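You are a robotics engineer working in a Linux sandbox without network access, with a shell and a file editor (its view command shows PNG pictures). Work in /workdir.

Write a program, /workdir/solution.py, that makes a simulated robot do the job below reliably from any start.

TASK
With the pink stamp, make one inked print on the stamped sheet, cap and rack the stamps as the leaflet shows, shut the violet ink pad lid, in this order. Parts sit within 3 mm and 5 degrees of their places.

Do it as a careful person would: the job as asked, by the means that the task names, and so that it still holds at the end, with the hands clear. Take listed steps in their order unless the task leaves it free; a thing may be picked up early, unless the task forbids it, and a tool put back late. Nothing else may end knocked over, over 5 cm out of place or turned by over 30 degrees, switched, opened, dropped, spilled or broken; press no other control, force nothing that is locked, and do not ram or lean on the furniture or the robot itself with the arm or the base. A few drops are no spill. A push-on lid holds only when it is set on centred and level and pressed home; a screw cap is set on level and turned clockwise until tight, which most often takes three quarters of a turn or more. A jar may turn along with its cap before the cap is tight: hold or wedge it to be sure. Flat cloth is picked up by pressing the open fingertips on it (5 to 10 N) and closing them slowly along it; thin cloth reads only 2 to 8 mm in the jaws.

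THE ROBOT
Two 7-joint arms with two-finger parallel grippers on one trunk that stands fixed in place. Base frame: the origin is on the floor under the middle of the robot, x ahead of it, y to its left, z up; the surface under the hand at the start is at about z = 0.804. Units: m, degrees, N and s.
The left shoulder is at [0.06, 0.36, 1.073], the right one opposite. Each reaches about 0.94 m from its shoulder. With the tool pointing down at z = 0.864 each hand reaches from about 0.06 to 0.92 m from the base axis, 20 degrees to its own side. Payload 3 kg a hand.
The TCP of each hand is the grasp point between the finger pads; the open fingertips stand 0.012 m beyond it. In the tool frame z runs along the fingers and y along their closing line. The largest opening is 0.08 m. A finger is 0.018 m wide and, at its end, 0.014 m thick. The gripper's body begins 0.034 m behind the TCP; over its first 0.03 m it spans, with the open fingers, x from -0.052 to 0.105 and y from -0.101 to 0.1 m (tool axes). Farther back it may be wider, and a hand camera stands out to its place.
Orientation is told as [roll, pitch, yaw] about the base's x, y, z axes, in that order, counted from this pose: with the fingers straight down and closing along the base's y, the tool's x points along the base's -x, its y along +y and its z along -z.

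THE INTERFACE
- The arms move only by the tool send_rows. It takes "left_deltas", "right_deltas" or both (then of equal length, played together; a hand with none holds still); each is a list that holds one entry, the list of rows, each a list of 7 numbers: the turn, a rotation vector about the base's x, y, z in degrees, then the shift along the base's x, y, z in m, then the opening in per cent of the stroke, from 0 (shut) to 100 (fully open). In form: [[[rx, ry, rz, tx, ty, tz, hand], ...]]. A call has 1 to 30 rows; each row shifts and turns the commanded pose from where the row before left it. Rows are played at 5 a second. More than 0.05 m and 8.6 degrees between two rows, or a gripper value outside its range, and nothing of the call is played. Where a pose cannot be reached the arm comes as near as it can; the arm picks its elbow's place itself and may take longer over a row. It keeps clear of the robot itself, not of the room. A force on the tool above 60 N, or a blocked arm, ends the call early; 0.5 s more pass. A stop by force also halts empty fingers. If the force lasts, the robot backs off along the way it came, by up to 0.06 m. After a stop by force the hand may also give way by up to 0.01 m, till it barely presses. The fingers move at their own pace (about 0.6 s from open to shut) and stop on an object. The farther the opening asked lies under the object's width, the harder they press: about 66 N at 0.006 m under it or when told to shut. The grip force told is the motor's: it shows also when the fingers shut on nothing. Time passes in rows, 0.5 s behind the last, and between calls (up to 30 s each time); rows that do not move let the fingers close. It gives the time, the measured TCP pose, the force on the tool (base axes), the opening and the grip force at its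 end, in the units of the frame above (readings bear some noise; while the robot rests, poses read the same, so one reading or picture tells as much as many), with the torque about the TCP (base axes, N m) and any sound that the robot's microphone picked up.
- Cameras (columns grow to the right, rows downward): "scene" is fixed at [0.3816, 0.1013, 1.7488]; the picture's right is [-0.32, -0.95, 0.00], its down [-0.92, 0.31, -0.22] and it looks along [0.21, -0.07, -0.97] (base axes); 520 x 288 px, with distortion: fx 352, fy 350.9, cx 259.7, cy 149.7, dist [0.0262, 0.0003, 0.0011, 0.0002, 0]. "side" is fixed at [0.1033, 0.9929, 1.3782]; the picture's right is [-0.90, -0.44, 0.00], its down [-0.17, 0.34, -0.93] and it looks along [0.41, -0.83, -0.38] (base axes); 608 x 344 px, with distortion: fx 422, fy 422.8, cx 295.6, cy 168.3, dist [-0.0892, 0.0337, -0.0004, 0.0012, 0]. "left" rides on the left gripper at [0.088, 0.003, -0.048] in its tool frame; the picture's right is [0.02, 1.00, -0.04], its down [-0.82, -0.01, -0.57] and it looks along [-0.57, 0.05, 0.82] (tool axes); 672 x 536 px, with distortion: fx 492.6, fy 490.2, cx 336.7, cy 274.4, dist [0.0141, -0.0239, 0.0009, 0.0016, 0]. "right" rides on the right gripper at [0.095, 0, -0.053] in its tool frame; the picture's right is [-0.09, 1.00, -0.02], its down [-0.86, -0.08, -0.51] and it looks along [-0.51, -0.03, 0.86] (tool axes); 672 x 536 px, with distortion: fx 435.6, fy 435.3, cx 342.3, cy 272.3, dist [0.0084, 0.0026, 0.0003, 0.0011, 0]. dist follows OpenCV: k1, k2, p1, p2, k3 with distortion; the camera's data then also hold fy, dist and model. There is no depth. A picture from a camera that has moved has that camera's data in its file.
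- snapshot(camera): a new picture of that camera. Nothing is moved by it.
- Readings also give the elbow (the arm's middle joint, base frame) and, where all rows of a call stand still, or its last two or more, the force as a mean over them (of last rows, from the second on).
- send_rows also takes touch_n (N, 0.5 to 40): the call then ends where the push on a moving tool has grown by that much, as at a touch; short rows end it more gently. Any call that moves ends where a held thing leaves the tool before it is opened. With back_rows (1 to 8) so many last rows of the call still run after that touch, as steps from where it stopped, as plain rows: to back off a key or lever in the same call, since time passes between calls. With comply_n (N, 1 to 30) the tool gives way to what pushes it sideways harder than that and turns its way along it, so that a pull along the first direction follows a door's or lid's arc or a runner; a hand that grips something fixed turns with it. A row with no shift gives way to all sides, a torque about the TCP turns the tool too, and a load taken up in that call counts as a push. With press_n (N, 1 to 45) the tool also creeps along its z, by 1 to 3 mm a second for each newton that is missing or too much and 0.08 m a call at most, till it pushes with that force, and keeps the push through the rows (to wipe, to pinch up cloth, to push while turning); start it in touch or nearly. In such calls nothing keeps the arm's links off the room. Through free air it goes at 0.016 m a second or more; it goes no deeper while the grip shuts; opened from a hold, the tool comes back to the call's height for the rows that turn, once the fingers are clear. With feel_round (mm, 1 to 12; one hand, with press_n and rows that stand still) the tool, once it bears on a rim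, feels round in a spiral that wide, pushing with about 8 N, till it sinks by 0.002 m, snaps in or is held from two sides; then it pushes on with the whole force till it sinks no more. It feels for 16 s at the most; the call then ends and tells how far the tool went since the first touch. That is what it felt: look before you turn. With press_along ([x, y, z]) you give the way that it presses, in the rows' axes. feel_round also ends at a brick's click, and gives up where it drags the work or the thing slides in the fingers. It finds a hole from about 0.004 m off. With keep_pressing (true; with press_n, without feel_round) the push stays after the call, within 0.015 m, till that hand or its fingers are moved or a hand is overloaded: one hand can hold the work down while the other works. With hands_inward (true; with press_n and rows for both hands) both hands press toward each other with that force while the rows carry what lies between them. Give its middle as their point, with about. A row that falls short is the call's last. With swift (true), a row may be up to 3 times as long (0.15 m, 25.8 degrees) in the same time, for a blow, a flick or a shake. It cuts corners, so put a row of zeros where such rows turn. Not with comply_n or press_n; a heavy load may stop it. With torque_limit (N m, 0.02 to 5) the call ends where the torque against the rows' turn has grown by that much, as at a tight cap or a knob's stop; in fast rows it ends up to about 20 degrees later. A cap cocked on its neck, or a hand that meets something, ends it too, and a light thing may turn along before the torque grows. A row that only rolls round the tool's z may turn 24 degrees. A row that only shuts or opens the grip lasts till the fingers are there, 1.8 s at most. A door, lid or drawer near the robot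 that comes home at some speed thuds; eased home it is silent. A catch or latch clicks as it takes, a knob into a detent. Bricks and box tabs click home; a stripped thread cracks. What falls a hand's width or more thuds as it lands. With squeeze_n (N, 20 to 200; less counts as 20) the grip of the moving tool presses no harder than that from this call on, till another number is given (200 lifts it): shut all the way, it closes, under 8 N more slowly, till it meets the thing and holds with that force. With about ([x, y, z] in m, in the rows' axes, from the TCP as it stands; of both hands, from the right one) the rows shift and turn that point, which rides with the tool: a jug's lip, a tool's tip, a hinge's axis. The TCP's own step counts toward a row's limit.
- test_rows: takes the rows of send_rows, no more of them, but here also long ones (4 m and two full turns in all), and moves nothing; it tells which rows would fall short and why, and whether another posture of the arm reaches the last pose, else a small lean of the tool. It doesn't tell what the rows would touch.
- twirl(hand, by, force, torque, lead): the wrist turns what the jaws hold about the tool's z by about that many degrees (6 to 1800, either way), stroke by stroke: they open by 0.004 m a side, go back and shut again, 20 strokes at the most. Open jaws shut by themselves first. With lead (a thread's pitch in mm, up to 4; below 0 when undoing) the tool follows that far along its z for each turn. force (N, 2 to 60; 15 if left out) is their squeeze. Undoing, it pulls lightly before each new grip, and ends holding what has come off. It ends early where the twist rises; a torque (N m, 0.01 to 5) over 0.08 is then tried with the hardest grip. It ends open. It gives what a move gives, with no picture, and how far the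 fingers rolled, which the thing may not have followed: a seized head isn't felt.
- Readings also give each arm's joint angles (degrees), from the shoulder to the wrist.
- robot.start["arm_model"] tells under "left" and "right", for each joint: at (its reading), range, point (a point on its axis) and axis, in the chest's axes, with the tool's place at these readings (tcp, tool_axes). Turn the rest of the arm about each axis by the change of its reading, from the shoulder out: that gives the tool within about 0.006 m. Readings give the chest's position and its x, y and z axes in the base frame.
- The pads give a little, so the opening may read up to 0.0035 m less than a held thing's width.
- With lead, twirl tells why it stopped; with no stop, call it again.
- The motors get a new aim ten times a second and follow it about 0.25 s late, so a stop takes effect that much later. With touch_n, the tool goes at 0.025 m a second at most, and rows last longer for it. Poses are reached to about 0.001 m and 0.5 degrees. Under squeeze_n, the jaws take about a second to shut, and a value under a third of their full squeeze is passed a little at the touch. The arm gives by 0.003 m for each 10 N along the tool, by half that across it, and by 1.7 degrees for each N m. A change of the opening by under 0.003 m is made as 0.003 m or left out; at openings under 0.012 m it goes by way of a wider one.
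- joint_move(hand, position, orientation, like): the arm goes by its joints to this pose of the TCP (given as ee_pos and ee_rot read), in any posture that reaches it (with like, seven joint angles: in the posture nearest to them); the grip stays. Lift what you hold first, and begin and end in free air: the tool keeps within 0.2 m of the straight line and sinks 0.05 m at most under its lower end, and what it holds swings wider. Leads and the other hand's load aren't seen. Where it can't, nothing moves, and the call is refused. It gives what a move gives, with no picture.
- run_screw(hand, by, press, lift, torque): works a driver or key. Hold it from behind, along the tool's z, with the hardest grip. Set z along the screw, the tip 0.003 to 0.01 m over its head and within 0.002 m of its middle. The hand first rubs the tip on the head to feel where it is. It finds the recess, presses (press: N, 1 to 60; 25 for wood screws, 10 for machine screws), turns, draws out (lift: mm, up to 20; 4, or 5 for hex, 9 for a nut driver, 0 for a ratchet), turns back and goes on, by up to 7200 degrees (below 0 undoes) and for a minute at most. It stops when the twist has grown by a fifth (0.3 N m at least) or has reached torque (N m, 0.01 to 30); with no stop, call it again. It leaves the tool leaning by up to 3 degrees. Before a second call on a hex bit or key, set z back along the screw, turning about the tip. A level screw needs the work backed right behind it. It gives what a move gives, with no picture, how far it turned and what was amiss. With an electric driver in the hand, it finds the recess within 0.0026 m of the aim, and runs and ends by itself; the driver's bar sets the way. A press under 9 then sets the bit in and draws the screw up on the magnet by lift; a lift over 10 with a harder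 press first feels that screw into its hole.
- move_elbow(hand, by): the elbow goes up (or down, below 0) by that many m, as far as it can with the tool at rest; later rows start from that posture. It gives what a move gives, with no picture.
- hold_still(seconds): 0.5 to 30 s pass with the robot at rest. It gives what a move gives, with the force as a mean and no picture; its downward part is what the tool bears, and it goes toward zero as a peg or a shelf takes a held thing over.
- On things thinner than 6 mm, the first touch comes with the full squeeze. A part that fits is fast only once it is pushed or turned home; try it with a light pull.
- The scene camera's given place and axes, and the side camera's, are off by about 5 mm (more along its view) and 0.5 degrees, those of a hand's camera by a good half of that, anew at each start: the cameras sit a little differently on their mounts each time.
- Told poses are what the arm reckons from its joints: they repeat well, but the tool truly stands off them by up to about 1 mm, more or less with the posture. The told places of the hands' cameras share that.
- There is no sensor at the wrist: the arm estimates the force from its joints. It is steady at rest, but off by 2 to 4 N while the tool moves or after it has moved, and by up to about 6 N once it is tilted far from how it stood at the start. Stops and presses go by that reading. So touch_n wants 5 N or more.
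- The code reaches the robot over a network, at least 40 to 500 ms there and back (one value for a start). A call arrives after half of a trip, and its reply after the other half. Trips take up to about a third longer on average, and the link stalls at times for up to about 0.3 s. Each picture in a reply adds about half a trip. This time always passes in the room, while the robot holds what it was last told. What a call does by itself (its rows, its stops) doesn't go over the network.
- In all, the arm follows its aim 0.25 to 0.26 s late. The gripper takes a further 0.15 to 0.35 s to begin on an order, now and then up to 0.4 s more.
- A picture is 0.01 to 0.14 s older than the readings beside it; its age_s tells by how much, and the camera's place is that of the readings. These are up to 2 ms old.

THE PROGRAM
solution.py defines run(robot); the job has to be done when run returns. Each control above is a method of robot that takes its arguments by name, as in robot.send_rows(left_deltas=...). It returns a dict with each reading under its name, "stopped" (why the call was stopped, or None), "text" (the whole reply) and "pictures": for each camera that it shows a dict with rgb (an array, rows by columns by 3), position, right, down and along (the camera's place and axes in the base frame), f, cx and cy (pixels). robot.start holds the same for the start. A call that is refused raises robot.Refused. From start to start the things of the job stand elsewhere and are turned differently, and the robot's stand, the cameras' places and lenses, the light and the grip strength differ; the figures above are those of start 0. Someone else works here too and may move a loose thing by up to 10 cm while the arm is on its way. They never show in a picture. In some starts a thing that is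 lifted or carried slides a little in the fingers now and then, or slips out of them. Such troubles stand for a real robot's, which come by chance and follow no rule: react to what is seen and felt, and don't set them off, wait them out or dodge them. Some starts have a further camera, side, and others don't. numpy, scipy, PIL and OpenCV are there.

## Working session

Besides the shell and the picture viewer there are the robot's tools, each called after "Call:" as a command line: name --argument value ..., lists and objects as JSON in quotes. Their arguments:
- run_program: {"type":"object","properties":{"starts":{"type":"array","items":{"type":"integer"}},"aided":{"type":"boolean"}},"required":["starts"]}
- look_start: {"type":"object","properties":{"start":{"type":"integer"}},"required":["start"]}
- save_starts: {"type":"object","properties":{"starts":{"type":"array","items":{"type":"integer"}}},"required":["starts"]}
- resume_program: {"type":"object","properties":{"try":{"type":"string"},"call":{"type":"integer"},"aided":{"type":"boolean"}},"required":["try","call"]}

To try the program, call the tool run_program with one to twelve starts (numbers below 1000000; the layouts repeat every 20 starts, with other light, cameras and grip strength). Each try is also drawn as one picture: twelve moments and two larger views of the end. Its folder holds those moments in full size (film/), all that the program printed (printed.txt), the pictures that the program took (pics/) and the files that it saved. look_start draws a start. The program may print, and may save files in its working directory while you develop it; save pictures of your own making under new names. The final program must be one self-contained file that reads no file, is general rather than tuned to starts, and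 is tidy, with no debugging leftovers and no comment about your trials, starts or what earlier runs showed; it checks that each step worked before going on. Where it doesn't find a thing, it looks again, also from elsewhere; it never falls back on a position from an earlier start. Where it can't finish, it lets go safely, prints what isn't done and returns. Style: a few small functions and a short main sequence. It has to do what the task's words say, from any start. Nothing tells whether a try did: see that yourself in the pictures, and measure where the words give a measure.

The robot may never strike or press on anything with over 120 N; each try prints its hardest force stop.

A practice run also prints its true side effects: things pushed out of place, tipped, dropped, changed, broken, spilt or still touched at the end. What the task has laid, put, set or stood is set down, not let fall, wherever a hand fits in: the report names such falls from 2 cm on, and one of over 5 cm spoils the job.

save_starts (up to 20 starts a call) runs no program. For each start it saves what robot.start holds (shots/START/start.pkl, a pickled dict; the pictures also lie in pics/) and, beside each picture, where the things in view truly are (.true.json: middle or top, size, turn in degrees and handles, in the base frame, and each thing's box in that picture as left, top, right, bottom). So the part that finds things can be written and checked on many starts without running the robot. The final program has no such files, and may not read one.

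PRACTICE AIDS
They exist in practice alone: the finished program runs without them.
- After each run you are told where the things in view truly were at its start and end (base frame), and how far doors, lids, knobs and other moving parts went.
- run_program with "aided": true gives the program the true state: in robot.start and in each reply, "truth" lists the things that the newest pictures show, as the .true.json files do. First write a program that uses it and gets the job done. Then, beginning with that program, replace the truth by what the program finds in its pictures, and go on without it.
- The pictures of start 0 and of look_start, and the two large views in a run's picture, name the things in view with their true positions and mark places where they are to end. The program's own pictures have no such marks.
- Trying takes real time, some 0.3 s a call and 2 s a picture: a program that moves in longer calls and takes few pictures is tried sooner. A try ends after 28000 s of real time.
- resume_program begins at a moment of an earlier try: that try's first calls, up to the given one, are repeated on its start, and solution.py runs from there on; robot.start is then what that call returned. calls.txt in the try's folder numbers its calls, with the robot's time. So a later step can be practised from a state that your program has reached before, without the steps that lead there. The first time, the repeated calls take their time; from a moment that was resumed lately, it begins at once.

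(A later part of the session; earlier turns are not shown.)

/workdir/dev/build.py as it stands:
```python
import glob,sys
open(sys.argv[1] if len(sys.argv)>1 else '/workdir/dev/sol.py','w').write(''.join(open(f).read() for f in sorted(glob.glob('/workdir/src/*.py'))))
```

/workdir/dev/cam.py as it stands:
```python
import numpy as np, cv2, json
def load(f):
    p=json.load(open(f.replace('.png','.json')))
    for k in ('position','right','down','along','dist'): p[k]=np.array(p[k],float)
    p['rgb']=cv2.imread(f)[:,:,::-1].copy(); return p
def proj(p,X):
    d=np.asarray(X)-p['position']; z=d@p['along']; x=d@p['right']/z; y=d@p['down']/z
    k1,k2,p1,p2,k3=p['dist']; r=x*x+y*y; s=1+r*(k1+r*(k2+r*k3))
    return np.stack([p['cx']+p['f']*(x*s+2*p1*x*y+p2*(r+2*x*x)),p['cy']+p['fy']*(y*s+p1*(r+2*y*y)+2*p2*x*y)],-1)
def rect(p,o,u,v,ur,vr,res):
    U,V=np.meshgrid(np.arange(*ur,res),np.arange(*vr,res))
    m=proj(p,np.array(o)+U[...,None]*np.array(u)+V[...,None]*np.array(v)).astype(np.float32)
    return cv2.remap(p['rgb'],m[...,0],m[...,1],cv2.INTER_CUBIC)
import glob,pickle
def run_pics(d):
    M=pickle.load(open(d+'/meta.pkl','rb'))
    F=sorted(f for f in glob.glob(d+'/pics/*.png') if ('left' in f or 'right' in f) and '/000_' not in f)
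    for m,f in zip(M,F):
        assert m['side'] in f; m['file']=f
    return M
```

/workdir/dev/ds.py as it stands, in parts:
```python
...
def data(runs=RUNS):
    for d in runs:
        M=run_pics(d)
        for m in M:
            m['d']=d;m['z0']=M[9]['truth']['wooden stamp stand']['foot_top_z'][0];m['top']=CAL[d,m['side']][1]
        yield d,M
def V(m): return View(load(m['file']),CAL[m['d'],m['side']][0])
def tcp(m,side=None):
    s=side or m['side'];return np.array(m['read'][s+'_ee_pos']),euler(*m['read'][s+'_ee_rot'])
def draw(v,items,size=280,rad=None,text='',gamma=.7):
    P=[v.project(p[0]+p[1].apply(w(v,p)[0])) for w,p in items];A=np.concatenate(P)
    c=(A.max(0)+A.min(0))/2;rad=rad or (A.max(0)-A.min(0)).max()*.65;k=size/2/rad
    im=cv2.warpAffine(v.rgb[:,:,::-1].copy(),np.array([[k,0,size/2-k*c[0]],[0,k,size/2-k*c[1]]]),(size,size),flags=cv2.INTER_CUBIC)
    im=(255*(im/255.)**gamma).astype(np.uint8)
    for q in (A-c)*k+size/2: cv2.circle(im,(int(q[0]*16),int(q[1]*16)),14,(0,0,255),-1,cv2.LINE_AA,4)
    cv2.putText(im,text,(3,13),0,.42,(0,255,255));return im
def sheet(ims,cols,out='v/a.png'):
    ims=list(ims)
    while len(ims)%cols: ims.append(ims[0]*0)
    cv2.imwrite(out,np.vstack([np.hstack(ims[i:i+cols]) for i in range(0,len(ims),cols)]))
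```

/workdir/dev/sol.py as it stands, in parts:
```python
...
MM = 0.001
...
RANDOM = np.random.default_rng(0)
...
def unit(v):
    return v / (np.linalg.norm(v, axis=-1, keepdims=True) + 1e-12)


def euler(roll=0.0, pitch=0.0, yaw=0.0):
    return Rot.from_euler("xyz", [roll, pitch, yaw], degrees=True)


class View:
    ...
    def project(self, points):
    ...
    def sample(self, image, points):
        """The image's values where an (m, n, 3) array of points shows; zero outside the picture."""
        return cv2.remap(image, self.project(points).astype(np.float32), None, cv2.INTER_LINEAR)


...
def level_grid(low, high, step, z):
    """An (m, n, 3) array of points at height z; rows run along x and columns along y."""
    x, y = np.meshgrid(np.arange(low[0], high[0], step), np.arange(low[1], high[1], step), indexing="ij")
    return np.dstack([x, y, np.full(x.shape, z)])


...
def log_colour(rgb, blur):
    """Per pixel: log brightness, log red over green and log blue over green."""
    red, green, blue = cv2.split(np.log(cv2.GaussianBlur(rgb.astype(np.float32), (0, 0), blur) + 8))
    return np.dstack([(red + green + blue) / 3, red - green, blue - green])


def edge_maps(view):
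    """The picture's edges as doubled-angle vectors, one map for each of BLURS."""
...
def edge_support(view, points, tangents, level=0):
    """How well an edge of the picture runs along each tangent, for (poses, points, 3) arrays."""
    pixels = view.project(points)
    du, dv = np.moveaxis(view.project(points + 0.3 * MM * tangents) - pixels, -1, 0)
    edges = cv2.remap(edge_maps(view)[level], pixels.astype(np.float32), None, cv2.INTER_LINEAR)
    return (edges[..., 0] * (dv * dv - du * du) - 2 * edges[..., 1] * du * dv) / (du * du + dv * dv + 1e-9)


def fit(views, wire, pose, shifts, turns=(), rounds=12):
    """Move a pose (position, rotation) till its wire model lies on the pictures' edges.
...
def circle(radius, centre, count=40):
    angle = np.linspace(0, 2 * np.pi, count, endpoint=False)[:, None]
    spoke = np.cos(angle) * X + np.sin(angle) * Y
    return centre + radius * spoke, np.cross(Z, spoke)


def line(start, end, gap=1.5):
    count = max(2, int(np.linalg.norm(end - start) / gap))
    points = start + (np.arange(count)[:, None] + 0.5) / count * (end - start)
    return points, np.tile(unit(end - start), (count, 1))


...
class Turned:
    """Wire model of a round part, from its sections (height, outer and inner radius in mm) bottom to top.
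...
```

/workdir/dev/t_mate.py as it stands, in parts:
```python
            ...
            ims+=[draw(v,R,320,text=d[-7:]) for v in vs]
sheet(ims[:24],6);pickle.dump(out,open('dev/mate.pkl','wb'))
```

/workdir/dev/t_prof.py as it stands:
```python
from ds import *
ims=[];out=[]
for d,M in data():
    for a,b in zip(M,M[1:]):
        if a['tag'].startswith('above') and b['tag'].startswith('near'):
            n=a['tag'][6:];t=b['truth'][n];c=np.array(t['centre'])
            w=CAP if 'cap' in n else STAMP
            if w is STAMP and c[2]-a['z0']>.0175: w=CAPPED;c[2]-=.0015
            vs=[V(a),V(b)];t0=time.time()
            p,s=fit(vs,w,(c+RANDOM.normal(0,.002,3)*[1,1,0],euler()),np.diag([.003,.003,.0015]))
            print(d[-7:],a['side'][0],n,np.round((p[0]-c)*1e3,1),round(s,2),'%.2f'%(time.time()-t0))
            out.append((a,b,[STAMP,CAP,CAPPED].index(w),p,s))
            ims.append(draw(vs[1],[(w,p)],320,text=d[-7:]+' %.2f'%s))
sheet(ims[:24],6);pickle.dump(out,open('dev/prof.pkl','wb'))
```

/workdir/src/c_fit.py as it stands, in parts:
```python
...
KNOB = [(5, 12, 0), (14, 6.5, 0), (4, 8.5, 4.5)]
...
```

View /workdir/v/a.png

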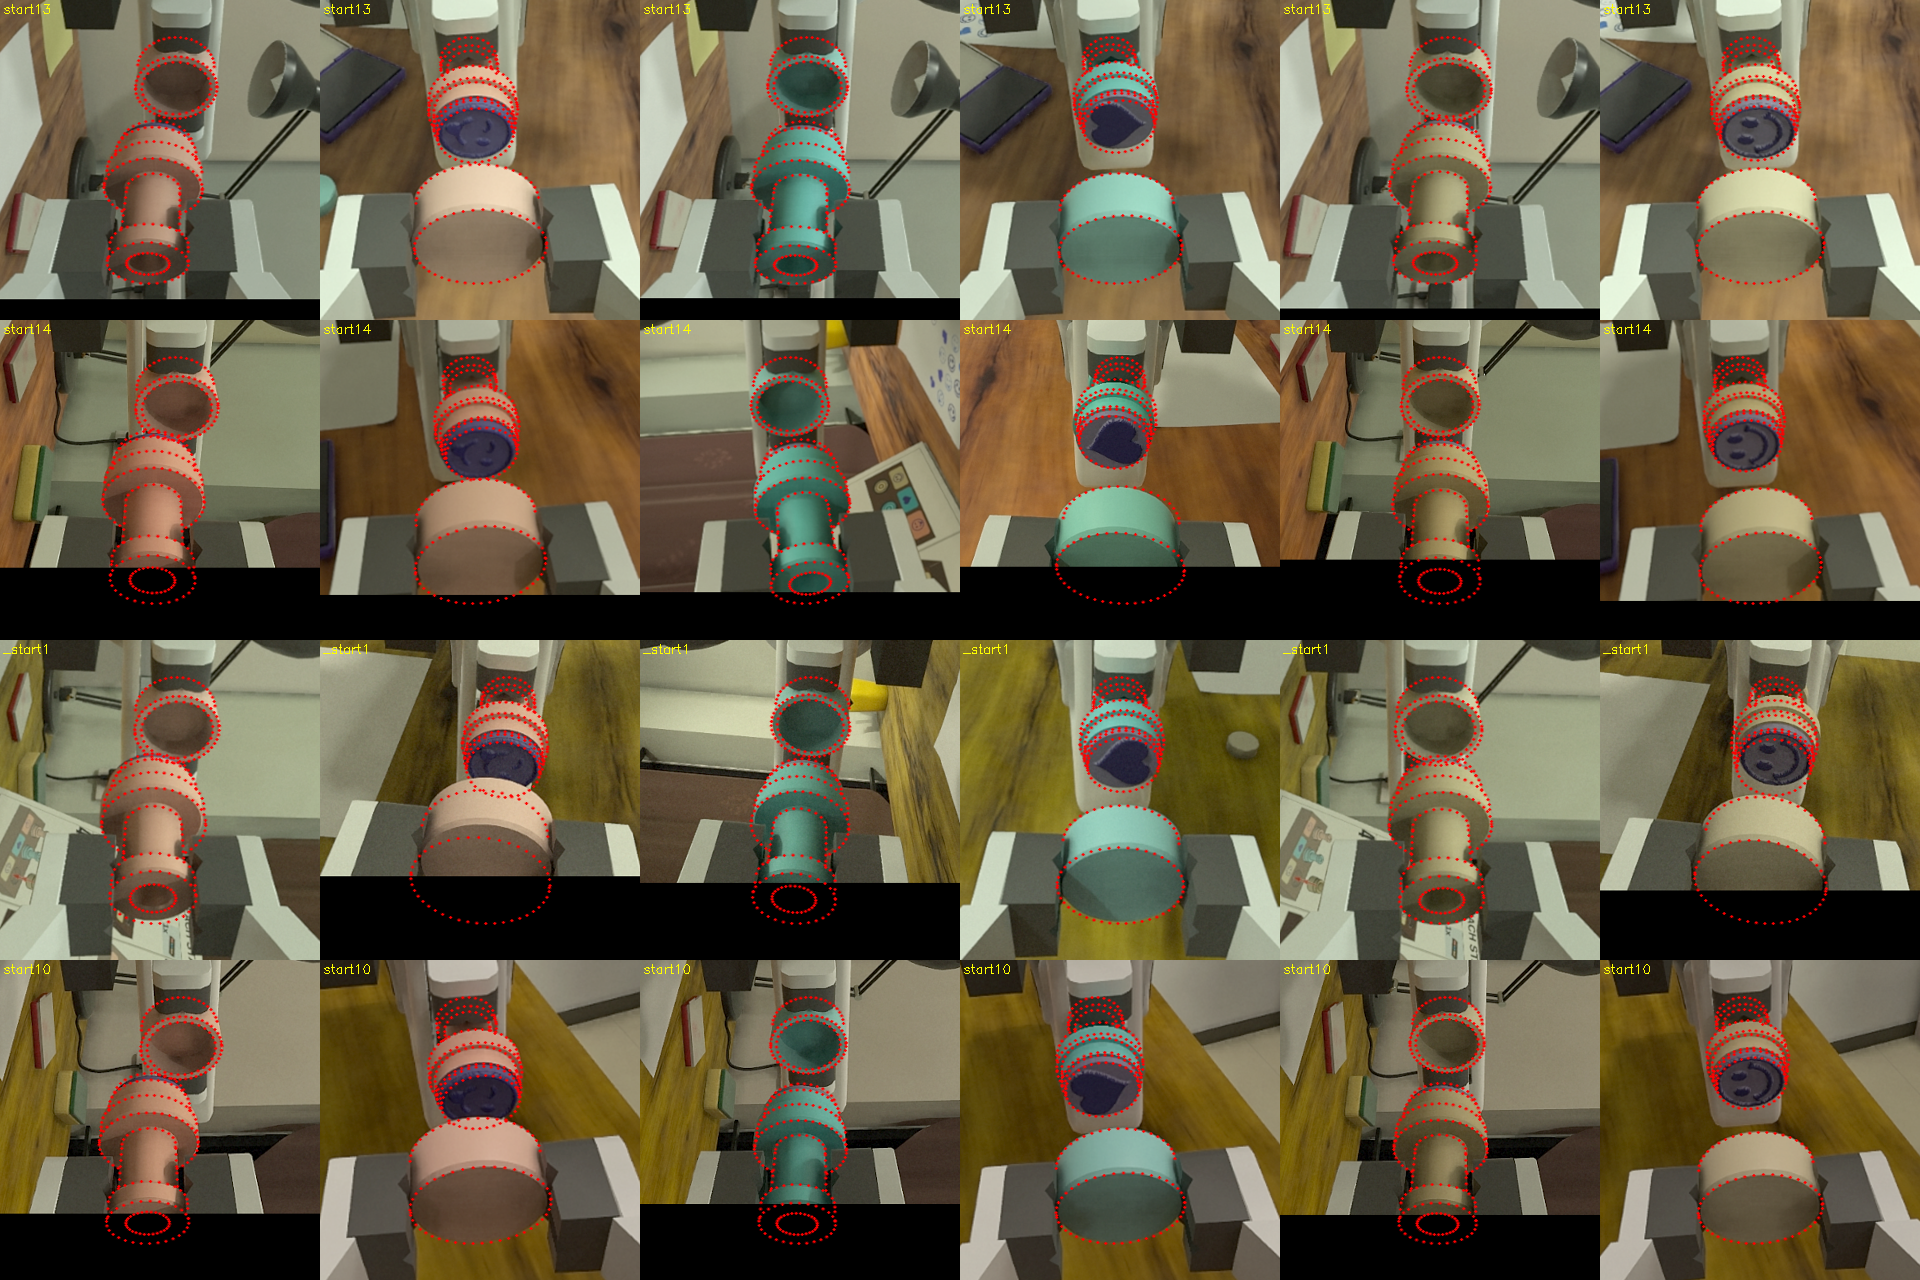

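```bash
cd /workdir && cat > dev/t_prof2.py <<'E'
from ds import *
from scipy.optimize import minimize
A=pickle.load(open('dev/prof.pkl','rb'));B=pickle.load(open('dev/mate.pkl','rb'))
def mk(kind,x):
    if kind==0: return Turned((x[0],x[1],0),(x[2]-x[0],x[3],0),(x[4]-x[2],x[5],0),(x[6]-x[4],x[7],0),(x[8]-x[6],x[9],x[10]))
    return Turned((8.5,x[0],x[1]),(x[2]-8.5,x[0],0))
for kind,x in((1,[13,11,10.4]),(0,[3,9.7,9,10.6,14,12,28,6.5,32,8.5,4.2])):
    x=np.array(x,float);S=[]
    for a,b,k,p,s in [e for e in A if e[2]==kind and e[4]>.55+.3*kind][::2]:
        v=V(b);r=unit(p[0]-v.pos);z=b['top']+[.016,.0052][kind];S.append([v,(p[0]+r*(z-p[0][2])/r[2],p[1]),0])
    for a,b,k,p,s in [e for e in B if e[2]==kind and e[4]>.42][::2]:
        S.append([V([b,a][kind]),p,1])
    for e in S: e[0].edges=edge_maps(e[0]);e[0].rgb=None
    for it in range(4):
        w=mk(kind,x);sc=[]
        for e in S:
            v,p,t=e
            e[1],s=fit([v],w,p,v.axes.T[:2]*.001,p[1].as_matrix().T[1:2]*2) if t else fit([v],w,p,[X*.001,Y*.001]);sc.append((t,s))
        sc=np.array(sc);print(kind,x.round(2),sc[sc[:,0]==0,1].mean().round(3),sc[sc[:,0]==1,1].mean().round(3))
        def f(y):
            w=mk(kind,y[:-2]);r=0
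            for v,p,t in S:
                P,T=w(v,p);r+=edge_support(v,(p[1].apply(P)+p[0]+v.axes[:,1]*y[-1-t]*MM)[None],p[1].apply(T)[None]).mean()
            return -r/len(S)
        y=np.r_[x,0,0];x=minimize(f,y,method='Powell',bounds=[(q-.7,q+.7) for q in y],options=dict(maxfev=500,xtol=.02)).x[:-2]
    print(x.round(2))
E
time python dev/t_prof2.py
```

```text
1 [13.  11.  10.4] 0.872 0.704
1 [13.05 10.94  9.7 ] 0.997 0.712
1 [13.14 10.93  9.31] 1.054 0.695
1 [13.14 10.92  9.31] 1.054 0.695
[13.14 10.93  9.31]
0 [ 3.   9.7  9.  10.6 14.  12.  28.   6.5 32.   8.5  4.2] 0.652 0.496
0 [ 2.89  9.01  8.36 10.75 13.58 12.17 28.57  6.57 31.89  8.83  3.83] 0.848 0.566
0 [ 2.76  8.95  8.07 10.8  13.44 12.17 29.02  6.62 31.82  8.91  3.84] 0.856 0.569
0 [ 2.7   8.96  8.05 10.79 13.41 12.17 29.    6.57 31.82  8.91  3.84] 0.857 0.571
[ 2.69  8.96  8.05 10.79 13.4  12.17 28.98  6.62 31.82  8.92  3.84]
real	0m45.311s
user	0m42.973s
sys	0m0.881s
```

```bash
cd /workdir && python - <<'E'
s=open('src/c_fit.py').read()
s=s[:s.index("KNOB =")]+'''KNOB = [(15.6, 6.6, 0), (2.8, 8.9, 3.85)]
STAMP = Turned((2.7, 9.0, 0), (5.4, 10.8, 0), (5.3, 12.15, 0), *KNOB)
CAP = Turned((8.0, 13.08, 10.93), (1.6, 13.08, 0))
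CAPPED = Turned((9.8, 13.08, 0), (6.1, 12.15, 0), *KNOB)
'''
open('src/c_fit.py','w').write(s)
E
cat > dev/t_mate.py <<'E'
from ds import *
ims=[];err=[]
for d,M in data():
    for a,b in zip(M,M[1:]):
        if a['tag'].startswith('mate') and b['tag'].startswith('mate'):
            col=a['tag'][5:];txt=''
            T=b['truth'];dt=np.subtract(T[col+' stamp cap']['centre'],T[col+' stamp']['centre'])
            for v in V(a),V(b):
              e=[]
              for rep in range(3):
                R=[];S=[]
                for m,w,dz in((a,STAMP,.016),(b,CAP,.008)):
                    p,q=tcp(b,m['side']);ax=q.as_matrix().T
                    pose,s=fit([v],w,(p-ax[2]*dz,q),ax*.002,ax[:2]*[[1],[2.5]]);R.append((w,pose));S.append(s)
                l=unit(np.cross(Y,p-v.pos));ends=[p[0]-p[1].apply(Z)*w.half for w,p in R]
                e.append((ends[1]-ends[0]-dt)@l*1e3)
              txt+=' %s %s'%(np.round(S,2),np.round(e,2));err.append(e[0])
              ims+=[draw(v,R,320,text=d[-7:])]
            print(d[-7:],a['side'][0],col[:4],txt)
err=np.array(err);print(err[abs(err)<5].std())
sheet(ims[24:48],6)
E
python dev/build.py; python dev/t_mate.py; python dev/t_prof.py | awk 'NR%2==0'
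```

```text
start13 r pink  [0.56 0.69] [0.89 0.89 0.88] [0.58 0.75] [0.45 0.44 0.44]
start13 r teal  [0.6  0.71] [0.12 0.11 0.12] [0.58 0.76] [-0.65 -0.66 -0.65]
start13 r crea  [0.55 0.65] [0.41 0.4  0.4 ] [0.55 0.79] [-0.33 -0.33 -0.33]
start14 r pink  [0.4  0.73] [-0.21 -0.29 -0.27] [0.56 0.63] [0.41 0.4  0.41]
start14 l teal  [0.52 0.71] [0.3 0.3 0.3] [0.6  0.53] [0.02 0.02 0.03]
start14 r crea  [0.39 0.71] [-0.28 -0.28 -0.28] [0.56 0.66] [-0.34 -0.34 -0.35]
_start1 r pink  [0.51 0.68] [0.27 0.27 0.27] [0.55 0.61] [-0.44 -0.44 -0.44]
_start1 l teal  [0.35 0.84] [0.41 0.4  0.41] [0.55 0.74] [0.59 0.59 0.59]
_start1 r crea  [0.54 0.67] [0.41 0.37 0.39] [0.58 0.61] [0.11 0.11 0.11]
start10 r pink  [0.41 0.71] [-0.33 -0.34 -0.33] [0.59 0.77] [0.04 0.04 0.05]
start10 r teal  [0.36 0.79] [0.05 0.06 0.05] [0.56 0.76] [-0.46 -0.47 -0.46]
start10 r crea  [0.42 0.79] [0.23 0.23 0.23] [0.57 0.8 ] [-0.03 -0.03 -0.03]
start12 r pink  [0.55 0.68] [0.53 0.54 0.53] [0.53 0.41] [-0.3 -0.3 -0.3]
start18 r pink  [0.54 0.73] [-0.26 -0.27 -0.27] [0.63 0.86] [-0.47 -0.45 -0.46]
start19 r pink  [0.53 0.67] [0.27 0.29 0.29] [0.52 0.68] [-1. -1. -1.]
start19 l teal  [0.57 0.66] [0.54 0.55 0.54] [0.6  0.79] [-0.07 -0.08  0.05]
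start19 r crea  [0.45 0.74] [0.23 0.24 0.25] [0.55 0.64] [0.68 0.68 0.68]
_start3 r pink  [0.51 0.72] [0.08 0.08 0.08] [0.58 0.55] [0.2  0.23 0.2 ]
_start3 r teal  [0.13 0.71] [-9.5  -9.51 -9.43] [0.2  0.63] [-73.89 -73.98 -73.97]
_start3 r crea  [0.51 0.67] [-10.77 -10.77 -10.77] [0.59 0.64] [-51.4  -51.41 -51.41]
_start4 r pink  [0.44 0.72] [-0.67 -0.69 -0.66] [0.6  0.83] [-0.03 -0.03 -0.03]
_start4 l teal  [0.6 0.8] [0.28 0.29 0.29] [0.55 0.52] [0.51 0.51 0.51]
_start4 l crea  [0.55 0.81] [-0.24 -0.26 -0.25] [0.56 0.55] [-0.33 -0.33 -0.33]
_start5 r pink  [0.57 0.73] [-0.34 -0.34 -0.34] [0.57 0.84] [-0.69 -0.7  -0.7 ]
_start5 l teal  [0.59 0.75] [-0.28 -0.29 -0.29] [0.55 0.72] [0.1  0.11 0.05]
_start5 l crea  [0.56 0.75] [-0.36 -0.37 -0.37] [0.59 0.74] [0.32 0.32 0.32]
_start6 r pink  [0.56 0.72] [0.54 0.54 0.54] [0.61 0.8 ] [-0.49 -0.5  -0.5 ]
_start6 l teal  [0.62 0.76] [0.5  0.51 0.5 ] [0.59 0.72] [0.38 0.38 0.37]
_start6 l crea  [0.56 0.75] [-0.01 -0.01 -0.  ] [0.58 0.76] [-0.43 -0.44 -0.43]
0.41046638068685
start13 l pink stamp cap [-0.9  0.  -0.5] 1.04 0.12
start13 l teal stamp cap [-1.  -0.1  0. ] 1.01 0.13
start13 l cream stamp cap [-0.8 -0.5 -0.2] 1.06 0.12
start14 l pink stamp cap [-1.1 -0.5  0.8] 1.0 0.12
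start14 r teal stamp cap [-1.4  0.5  1.6] 1.03 0.12
start14 l cream stamp cap [-1.4 -0.4  1.5] 1.03 0.13
_start1 l pink stamp cap [-1.3  0.7 -0.8] 1.04 0.12
_start1 l teal stamp [-1.2  0.1 -0.8] 0.82 0.21
_start1 r cream stamp [-1.9 -0.6 -0.3] 0.83 0.20
start10 r pink stamp [-1.1 -1.7  0.8] 0.85 0.20
start10 l pink stamp [-0.2  0.4 -0.7] 0.82 0.21
start10 l teal stamp cap [-0.3 -0.2  0.3] 1.04 0.13
start10 l cream stamp cap [-0.3  0.5  0.3] 1.08 0.13
start12 l pink stamp cap [-0.3 -0.1  1.7] 0.92 0.13
start12 l teal stamp [ 5.1  4.2 -1.6] 0.06 0.21
start12 l teal stamp [2.6 6.5 1.6] 0.06 0.20
start18 l pink stamp cap [0.2 0.1 1. ] 1.09 0.13
start19 l pink stamp cap [-0.4  1.5  1.2] 0.99 0.13
start19 l teal stamp [-1.7  1.5  1.3] 0.81 0.20
start19 r cream stamp [-0.4  0.2 -0.3] 0.92 0.21
_start2 r pink stamp [-0.6 -0.3  1.4] 0.85 0.22
_start2 l pink stamp cap [-0.6  0.3 -0.7] 0.77 0.12
_start3 r pink stamp [-1.   1.4 -0.2] 0.76 0.20
_start3 r teal stamp [1.6 8.3 1. ] 0.4 0.20
_start3 l teal stamp cap [ 0.4 -0.2 -0.4] 0.97 0.12
_start3 l cream stamp cap [-0.  -0.4 -0.4] 1.03 0.13
_start4 l pink stamp cap [-0.   1.2 -0. ] 1.12 0.14
_start4 l teal stamp [-0.8  1.  -0.5] 0.87 0.20
_start4 l cream stamp [-0.4  1.  -0.5] 0.95 0.21
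_start5 r pink stamp [-0.5  0.1  2.4] 0.88 0.21
_start5 l pink stamp [ 0.4 -0.6  0.9] 0.85 0.23
_start5 r teal stamp cap [-0.3 -0.4  3.1] 1.05 0.13
_start5 r cream stamp cap [-0.6 -0.5  3.1] 1.14 0.11
_start6 l pink stamp cap [-0.6 -0.2  0.9] 1.11 0.12
_start6 l teal stamp [-1.2 -0.7  1.2] 0.89 0.20
_start6 l cream stamp [0.1 0.1 0.6] 0.9 0.18
```

```bash
cd /workdir && cat > dev/t_col.py <<'E'
from ds import *
ims=[]
COL={'pink':(0,0,255),'teal':(200,200,0),'cream':(0,190,230)}
def white(vs):
    L=np.concatenate([log_colour(v.rgb,1.2)[::4,::4].reshape(-1,3) for v in vs])
    b=L[:,0]+(2*L[:,2]-L[:,1])/3
    return np.median(L[b>np.percentile(b,92)],0)
for d,M in data():
  for side in('right','left'):
    ms=[m for m in M if m['side']==side and (m['tag']=='survey' or m['tag'].startswith(('above','near')))]
    vs=[V(m) for m in ms];W=white(vs[:5]);im=np.full((400,320,3),255,np.uint8)
    def pl(c,col):
        for q in c: cv2.circle(im,(int(150+(q[1]-W[1])*150),int(70-(q[2]-W[2])*150)),0,col,-1)
    for g in np.arange(-2,1.1,.5):
        cv2.line(im,(int(150+g*150),0),(int(150+g*150),400),(220,220,220) if g else (150,150,150));cv2.line(im,(0,int(70-g*150)),(320,int(70-g*150)),(220,220,220) if g else (150,150,150))
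    for v in vs[:5]:
        L=log_colour(v.rgb,1.2);pl(L[::9,::9].reshape(-1,3),(90,90,90))
    med={}
    for m,v in zip(ms,vs):
        L=log_colour(v.rgb,1.2)
        for c in COL:
            for n,w in((c+' stamp',STAMP),(c+' stamp cap',CAP)):
                if m['tag']!='survey' and not m['tag'].endswith(n) or d.endswith('12') and m['tag']!='survey':continue
                t=(M[9] if m['tag']=='survey' else m)['truth'][n];P=RANDOM.normal(0,1,(60,3));P=unit(P)*([.004,.004,.013] if w is STAMP else [.009,.009,.003])+t['centre']
                px=v.project(P)
                if px.min()<0 or px[:,0].max()>670 or px[:,1].max()>(370 if m['tag']=='survey' else 530): continue
                s=v.sample(L,P[None])[0];pl(s,COL[c]);med.setdefault(n,[]).append(np.median(s,0)-W)
    print(d[-7:],side[0],W.round(2),*[np.median(med[k],0)[1:].round(2) for k in sorted(med)])
    cv2.putText(im,d[-7:]+side,(3,13),0,.45,(0,0,0));ims.append(im)
sheet(ims,6)
E
python dev/t_col.py
```

```text
start13 r [ 5.22 -0.05 -0.11] [ 0.11 -0.32] [ 0.05 -0.19] [ 0.37 -0.16] [ 0.2  -0.08] [-0.65 -0.05] [-0.41 -0.01]
start13 l [ 5.19 -0.04 -0.15] [ 0.11 -0.29] [ 0.04 -0.17] [ 0.35 -0.14] [ 0.19 -0.09] [-0.62 -0.01] [-0.4   0.01]
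start14 r [ 5.    0.   -0.23] [ 0.18 -0.37] [ 0.09 -0.18] [ 0.48 -0.11] [ 0.26 -0.05] [-0.84 -0.05] [-0.49 -0.03]
start14 l [ 4.95  0.01 -0.2 ] [ 0.14 -0.35] [ 0.06 -0.21] [ 0.43 -0.17] [ 0.23 -0.1 ] [-0.74 -0.02] [-0.44  0.02]
_start1 r [ 5.09 -0.04 -0.18] [ 0.11 -0.28] [ 0.36 -0.17] [ 0.19 -0.06] [-0.64  0.05] [-0.38  0.05]
_start1 l [ 5.07  0.01 -0.19] [ 0.1  -0.24] [ 0.05 -0.15] [ 0.36 -0.1 ] [ 0.2  -0.06] [-0.58 -0.01] [-0.38 -0.01]
start10 r [ 4.89  0.04 -0.18] [ 0.12 -0.36] [ 0.06 -0.2 ] [ 0.39 -0.18] [ 0.23 -0.1 ] [-0.69 -0.02] [-0.43  0.  ]
start10 l [ 4.93  0.07 -0.13] [ 0.12 -0.29] [ 0.05 -0.17] [ 0.4  -0.13] [ 0.22 -0.07] [-0.69  0.02] [-0.43  0.02]
start12 r [ 4.88  0.03 -0.14] [ 0.08 -0.35] [ 0.03 -0.19] [ 0.34 -0.22] [ 0.19 -0.1 ] [-0.68  0.04] [-0.44  0.06]
start12 l [ 4.81  0.11 -0.16] [ 0.08 -0.35] [ 0.02 -0.2 ] [ 0.36 -0.2 ] [ 0.2  -0.11] [-0.72  0.03] [-0.46  0.03]
start18 r [ 5.02 -0.03 -0.06] [ 0.11 -0.32] [ 0.05 -0.19] [ 0.35 -0.15] [ 0.22 -0.08] [-0.67 -0.07] [-0.42 -0.06]
start18 l [ 4.95  0.04 -0.09] [ 0.11 -0.34] [ 0.05 -0.22] [ 0.4  -0.18] [ 0.23 -0.11] [-0.77 -0.01] [-0.47  0.  ]
start19 r [ 4.89 -0.05 -0.12] [ 0.13 -0.3 ] [ 0.06 -0.16] [ 0.41 -0.14] [ 0.22 -0.06] [-0.67  0.  ] [-0.41  0.02]
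start19 l [ 4.98 -0.1  -0.14] [ 0.11 -0.25] [ 0.05 -0.15] [ 0.37 -0.12] [ 0.22 -0.05] [-0.64  0.03] [-0.4   0.04]
_start2 r [ 5.19 -0.01 -0.24] [ 0.08 -0.29] [ 0.03 -0.18] [ 0.31 -0.21] [ 0.18 -0.12] [-0.58  0.05] [-0.36  0.04]
_start2 l [ 5.11  0.01 -0.16] [ 0.09 -0.4 ] [ 0.03 -0.25] [ 0.35 -0.31] [ 0.19 -0.19] [-0.68  0.09] [-0.41  0.06]
_start3 r [ 5.11  0.01 -0.21] [ 0.11 -0.3 ] [ 0.05 -0.16] [ 0.35 -0.13] [ 0.2  -0.07] [-0.58 -0.06] [-0.38 -0.02]
_start3 l [ 5.06 -0.1  -0.22] [ 0.11 -0.26] [ 0.05 -0.16] [ 0.33 -0.12] [ 0.19 -0.07] [-0.57 -0.01] [-0.36  0.01]
_start4 r [ 4.89  0.02 -0.3 ] [ 0.11 -0.35] [ 0.05 -0.21] [ 0.37 -0.22] [ 0.21 -0.11] [-0.68  0.02] [-0.44  0.02]
_start4 l [ 5.02  0.02 -0.22] [ 0.09 -0.29] [ 0.04 -0.17] [ 0.32 -0.18] [ 0.19 -0.09] [-0.58  0.06] [-0.37  0.04]
_start5 r [ 5.05  0.03 -0.18] [ 0.11 -0.32] [ 0.06 -0.22] [ 0.36 -0.2 ] [ 0.22 -0.09] [-0.67  0.03] [-0.41 -0.  ]
_start5 l [ 5.07 -0.04 -0.18] [ 0.12 -0.24] [ 0.06 -0.14] [ 0.38 -0.08] [ 0.22 -0.04] [-0.62 -0.01] [-0.39  0.01]
_start6 r [ 4.93 -0.   -0.18] [ 0.1  -0.34] [ 0.04 -0.2 ] [ 0.34 -0.22] [ 0.2 -0.1] [-0.62 -0.  ] [-0.4 -0. ]
_start6 l [ 4.86 -0.03 -0.16] [ 0.09 -0.32] [ 0.04 -0.2 ] [ 0.35 -0.21] [ 0.2  -0.12] [-0.63  0.04] [-0.4   0.04]
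```

View /workdir/v/a.png

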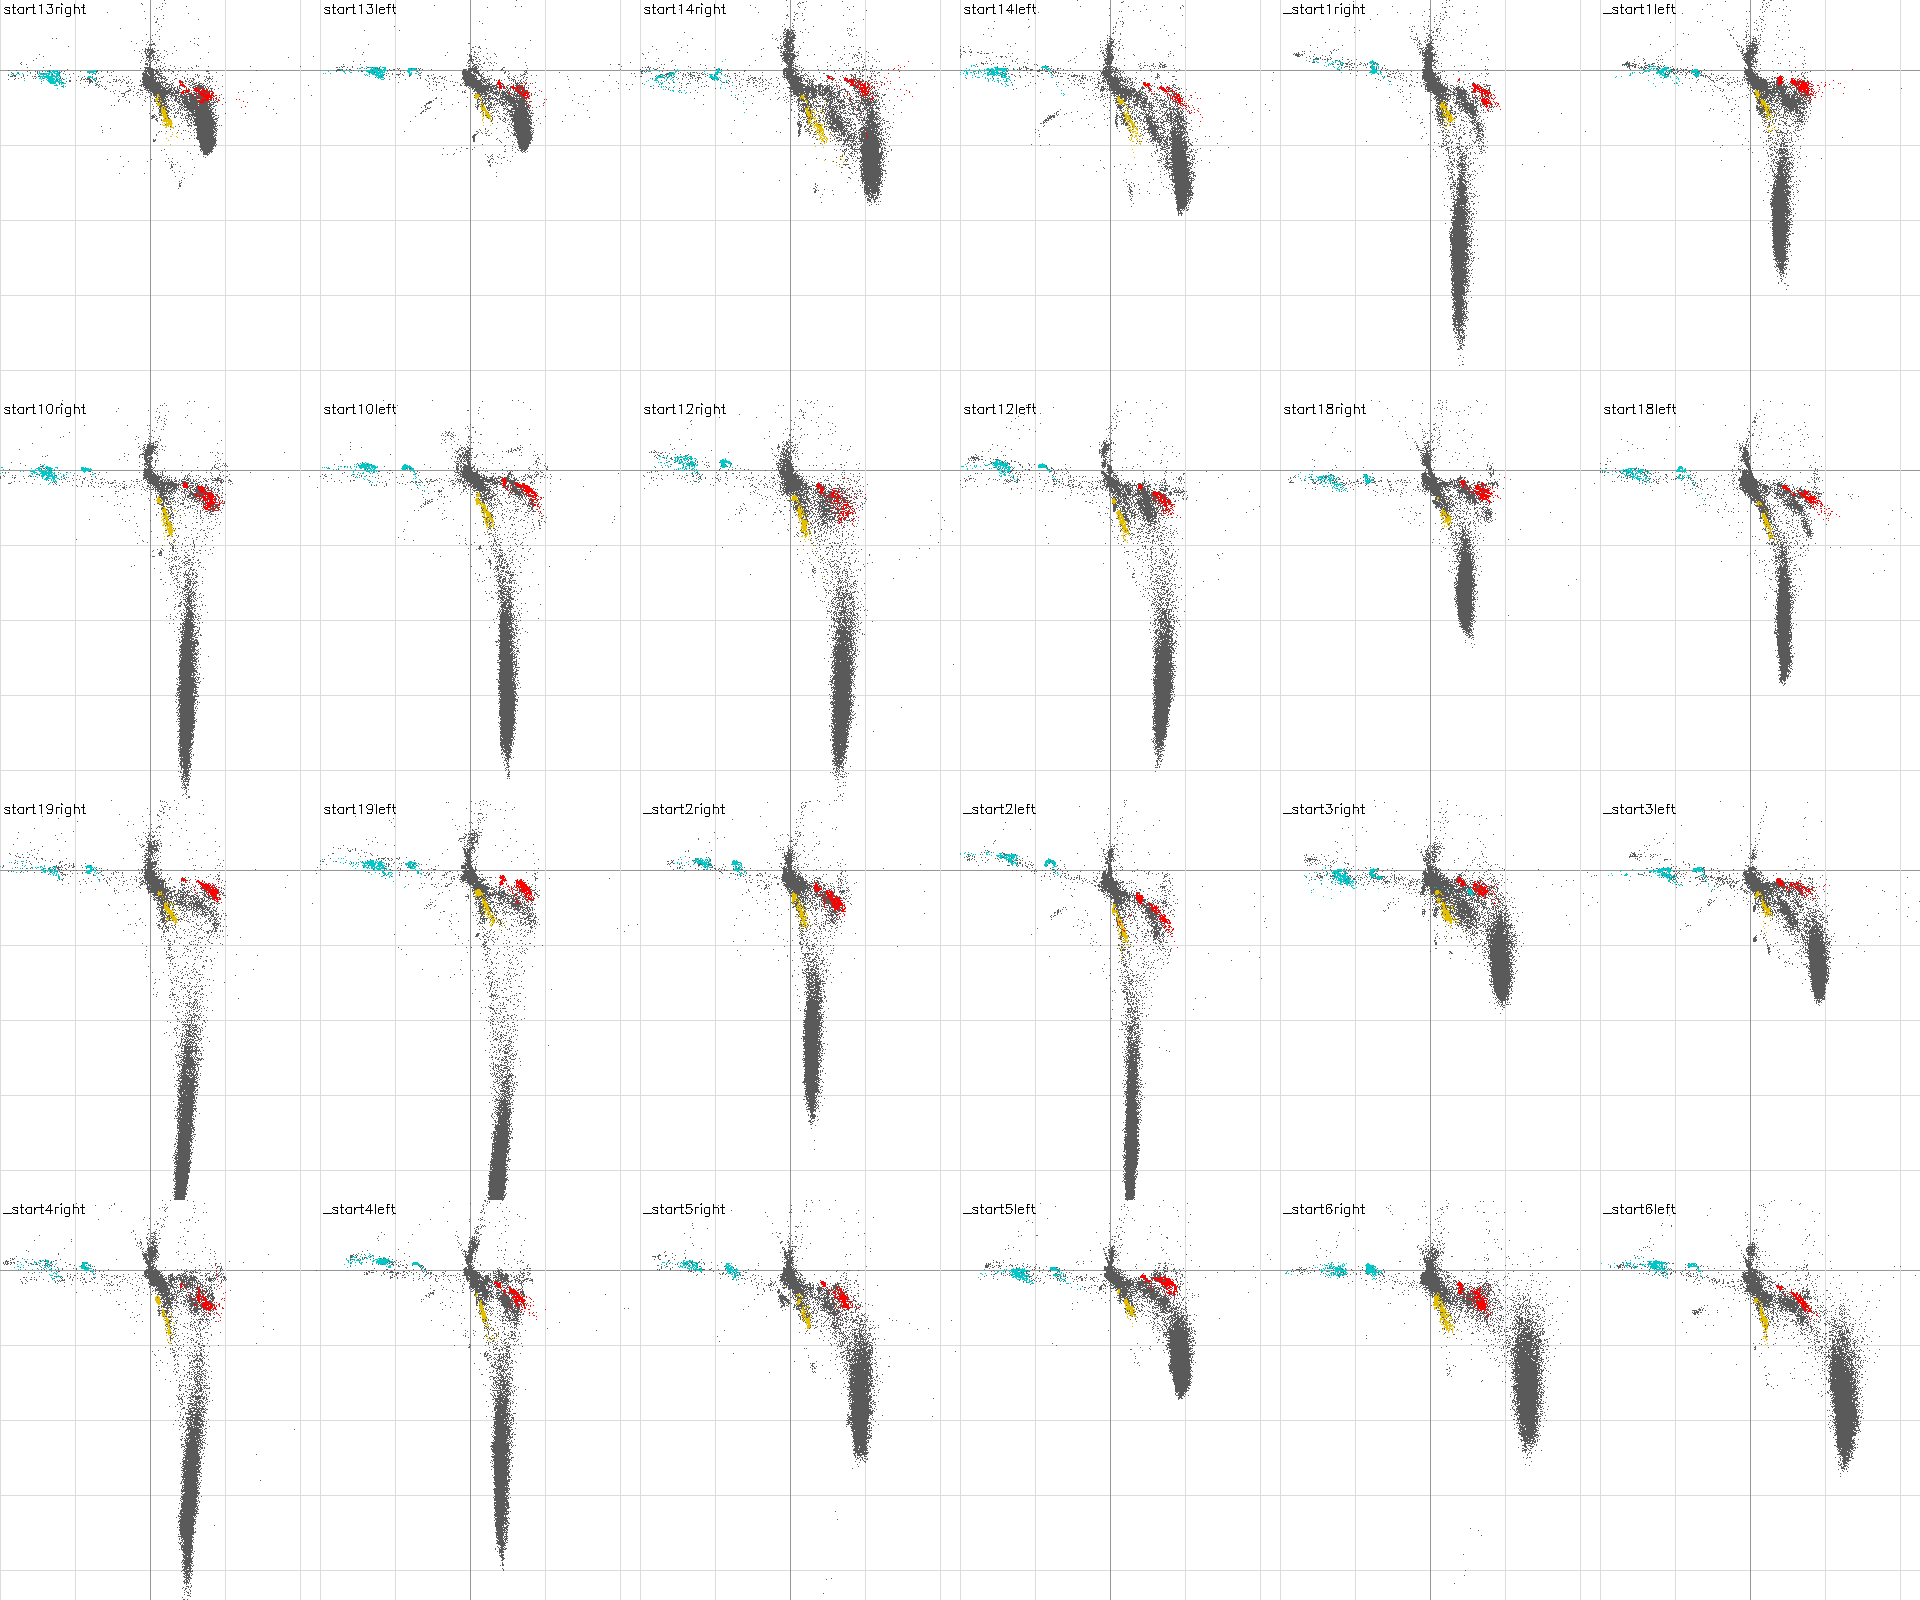

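```bash
cd /workdir && cat > dev/t_geo.py <<'E'
from ds import *
A=[];B=[];Lz=[]
def plan(v,o,q,w,h,res):
    G=level_grid((-h,-w),(h,w),res,0)[::-1,:,[1,0,2]];G=o+q.apply(G.reshape(-1,3)).reshape(G.shape)
    im=v.sample(v.rgb,G)[:,:,::-1];im=(255*(im/255.)**.55).astype(np.uint8).copy()
    for x in np.arange(-.1,.11,.01):
        for y in np.arange(-.1,.11,.01): cv2.circle(im,(int((x+w)/res),int((h-y)/res)),3 if abs(x)+abs(y)<1e-6 else 1,(0,0,255),-1)
    return im
for d,M in data(['runs/008_start13','runs/009_start4','runs/009_start5']):
    m=[m for m in M if m['tag']=='hole teal'][0];t=m['truth']['wooden stamp stand']
    A.append(plan(V(m),np.array(t['centre'])+Z*.012,euler(yaw=t['yaw']),.08,.045,.00025))
    m=[m for m in M if m['tag']=='pad'][0];t=m['truth']['violet ink pad'];l=m['truth']['violet ink pad lid'];print(t,l)
    B.append(plan(V(m),np.array([*t['centre'][:2],m['top']+.009]),euler(yaw=t['yaw']),.056,.04,.000175))
    Lz.append(plan(V(M[2]),np.array(l['pivot'])+euler(180-l['now'],0,t['yaw']).apply(Y*.03),euler(180-l['now'],0,t['yaw']),.056,.04,.000175))
cv2.imwrite('v/a.png',np.vstack([np.hstack([i[:,:640] for i in r]) for r in(A,B,Lz)]))
E
python dev/t_geo.py
```

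```text
{'name': 'violet ink pad', 'centre': [0.559, -0.239, 0.814], 'size': [0.088, 0.057, 0.01], 'yaw': -126.0, 'tilt': 0, 'foot_top_z': [0.808, 0.819]} {'name': 'violet ink pad lid', 'centre': [0.608, -0.273, 0.82], 'handles': [[0.645, -0.245, 0.822]], 'moves': 'turns', 'axis': [0.58, 0.81, 0.0], 'pivot': [0.583, -0.257, 0.817], 'now': 169.6, 'shut_open': [0.0, 178.0]}
{'name': 'violet ink pad', 'centre': [0.638, -0.057, 0.805], 'size': [0.088, 0.057, 0.01], 'yaw': -86.0, 'tilt': 0, 'foot_top_z': [0.8, 0.81]} {'name': 'violet ink pad lid', 'centre': [0.696, -0.052, 0.816], 'handles': [[0.706, -0.006, 0.821]], 'moves': 'turns', 'axis': [-0.08, 1.0, 0.0], 'pivot': [0.667, -0.055, 0.808], 'now': 159.6, 'shut_open': [0.0, 178.0]}
{'name': 'violet ink pad', 'centre': [0.753, -0.087, 0.805], 'size': [0.088, 0.057, 0.01], 'yaw': -143.0, 'tilt': 0, 'foot_top_z': [0.8, 0.81]} {'name': 'violet ink pad lid', 'centre': [0.79, -0.134, 0.817], 'handles': [[0.834, -0.117, 0.822]], 'moves': 'turns', 'axis': [0.8, 0.6, 0.0], 'pivot': [0.771, -0.111, 0.809], 'now': 158.9, 'shut_open': [0.0, 178.0]}
```

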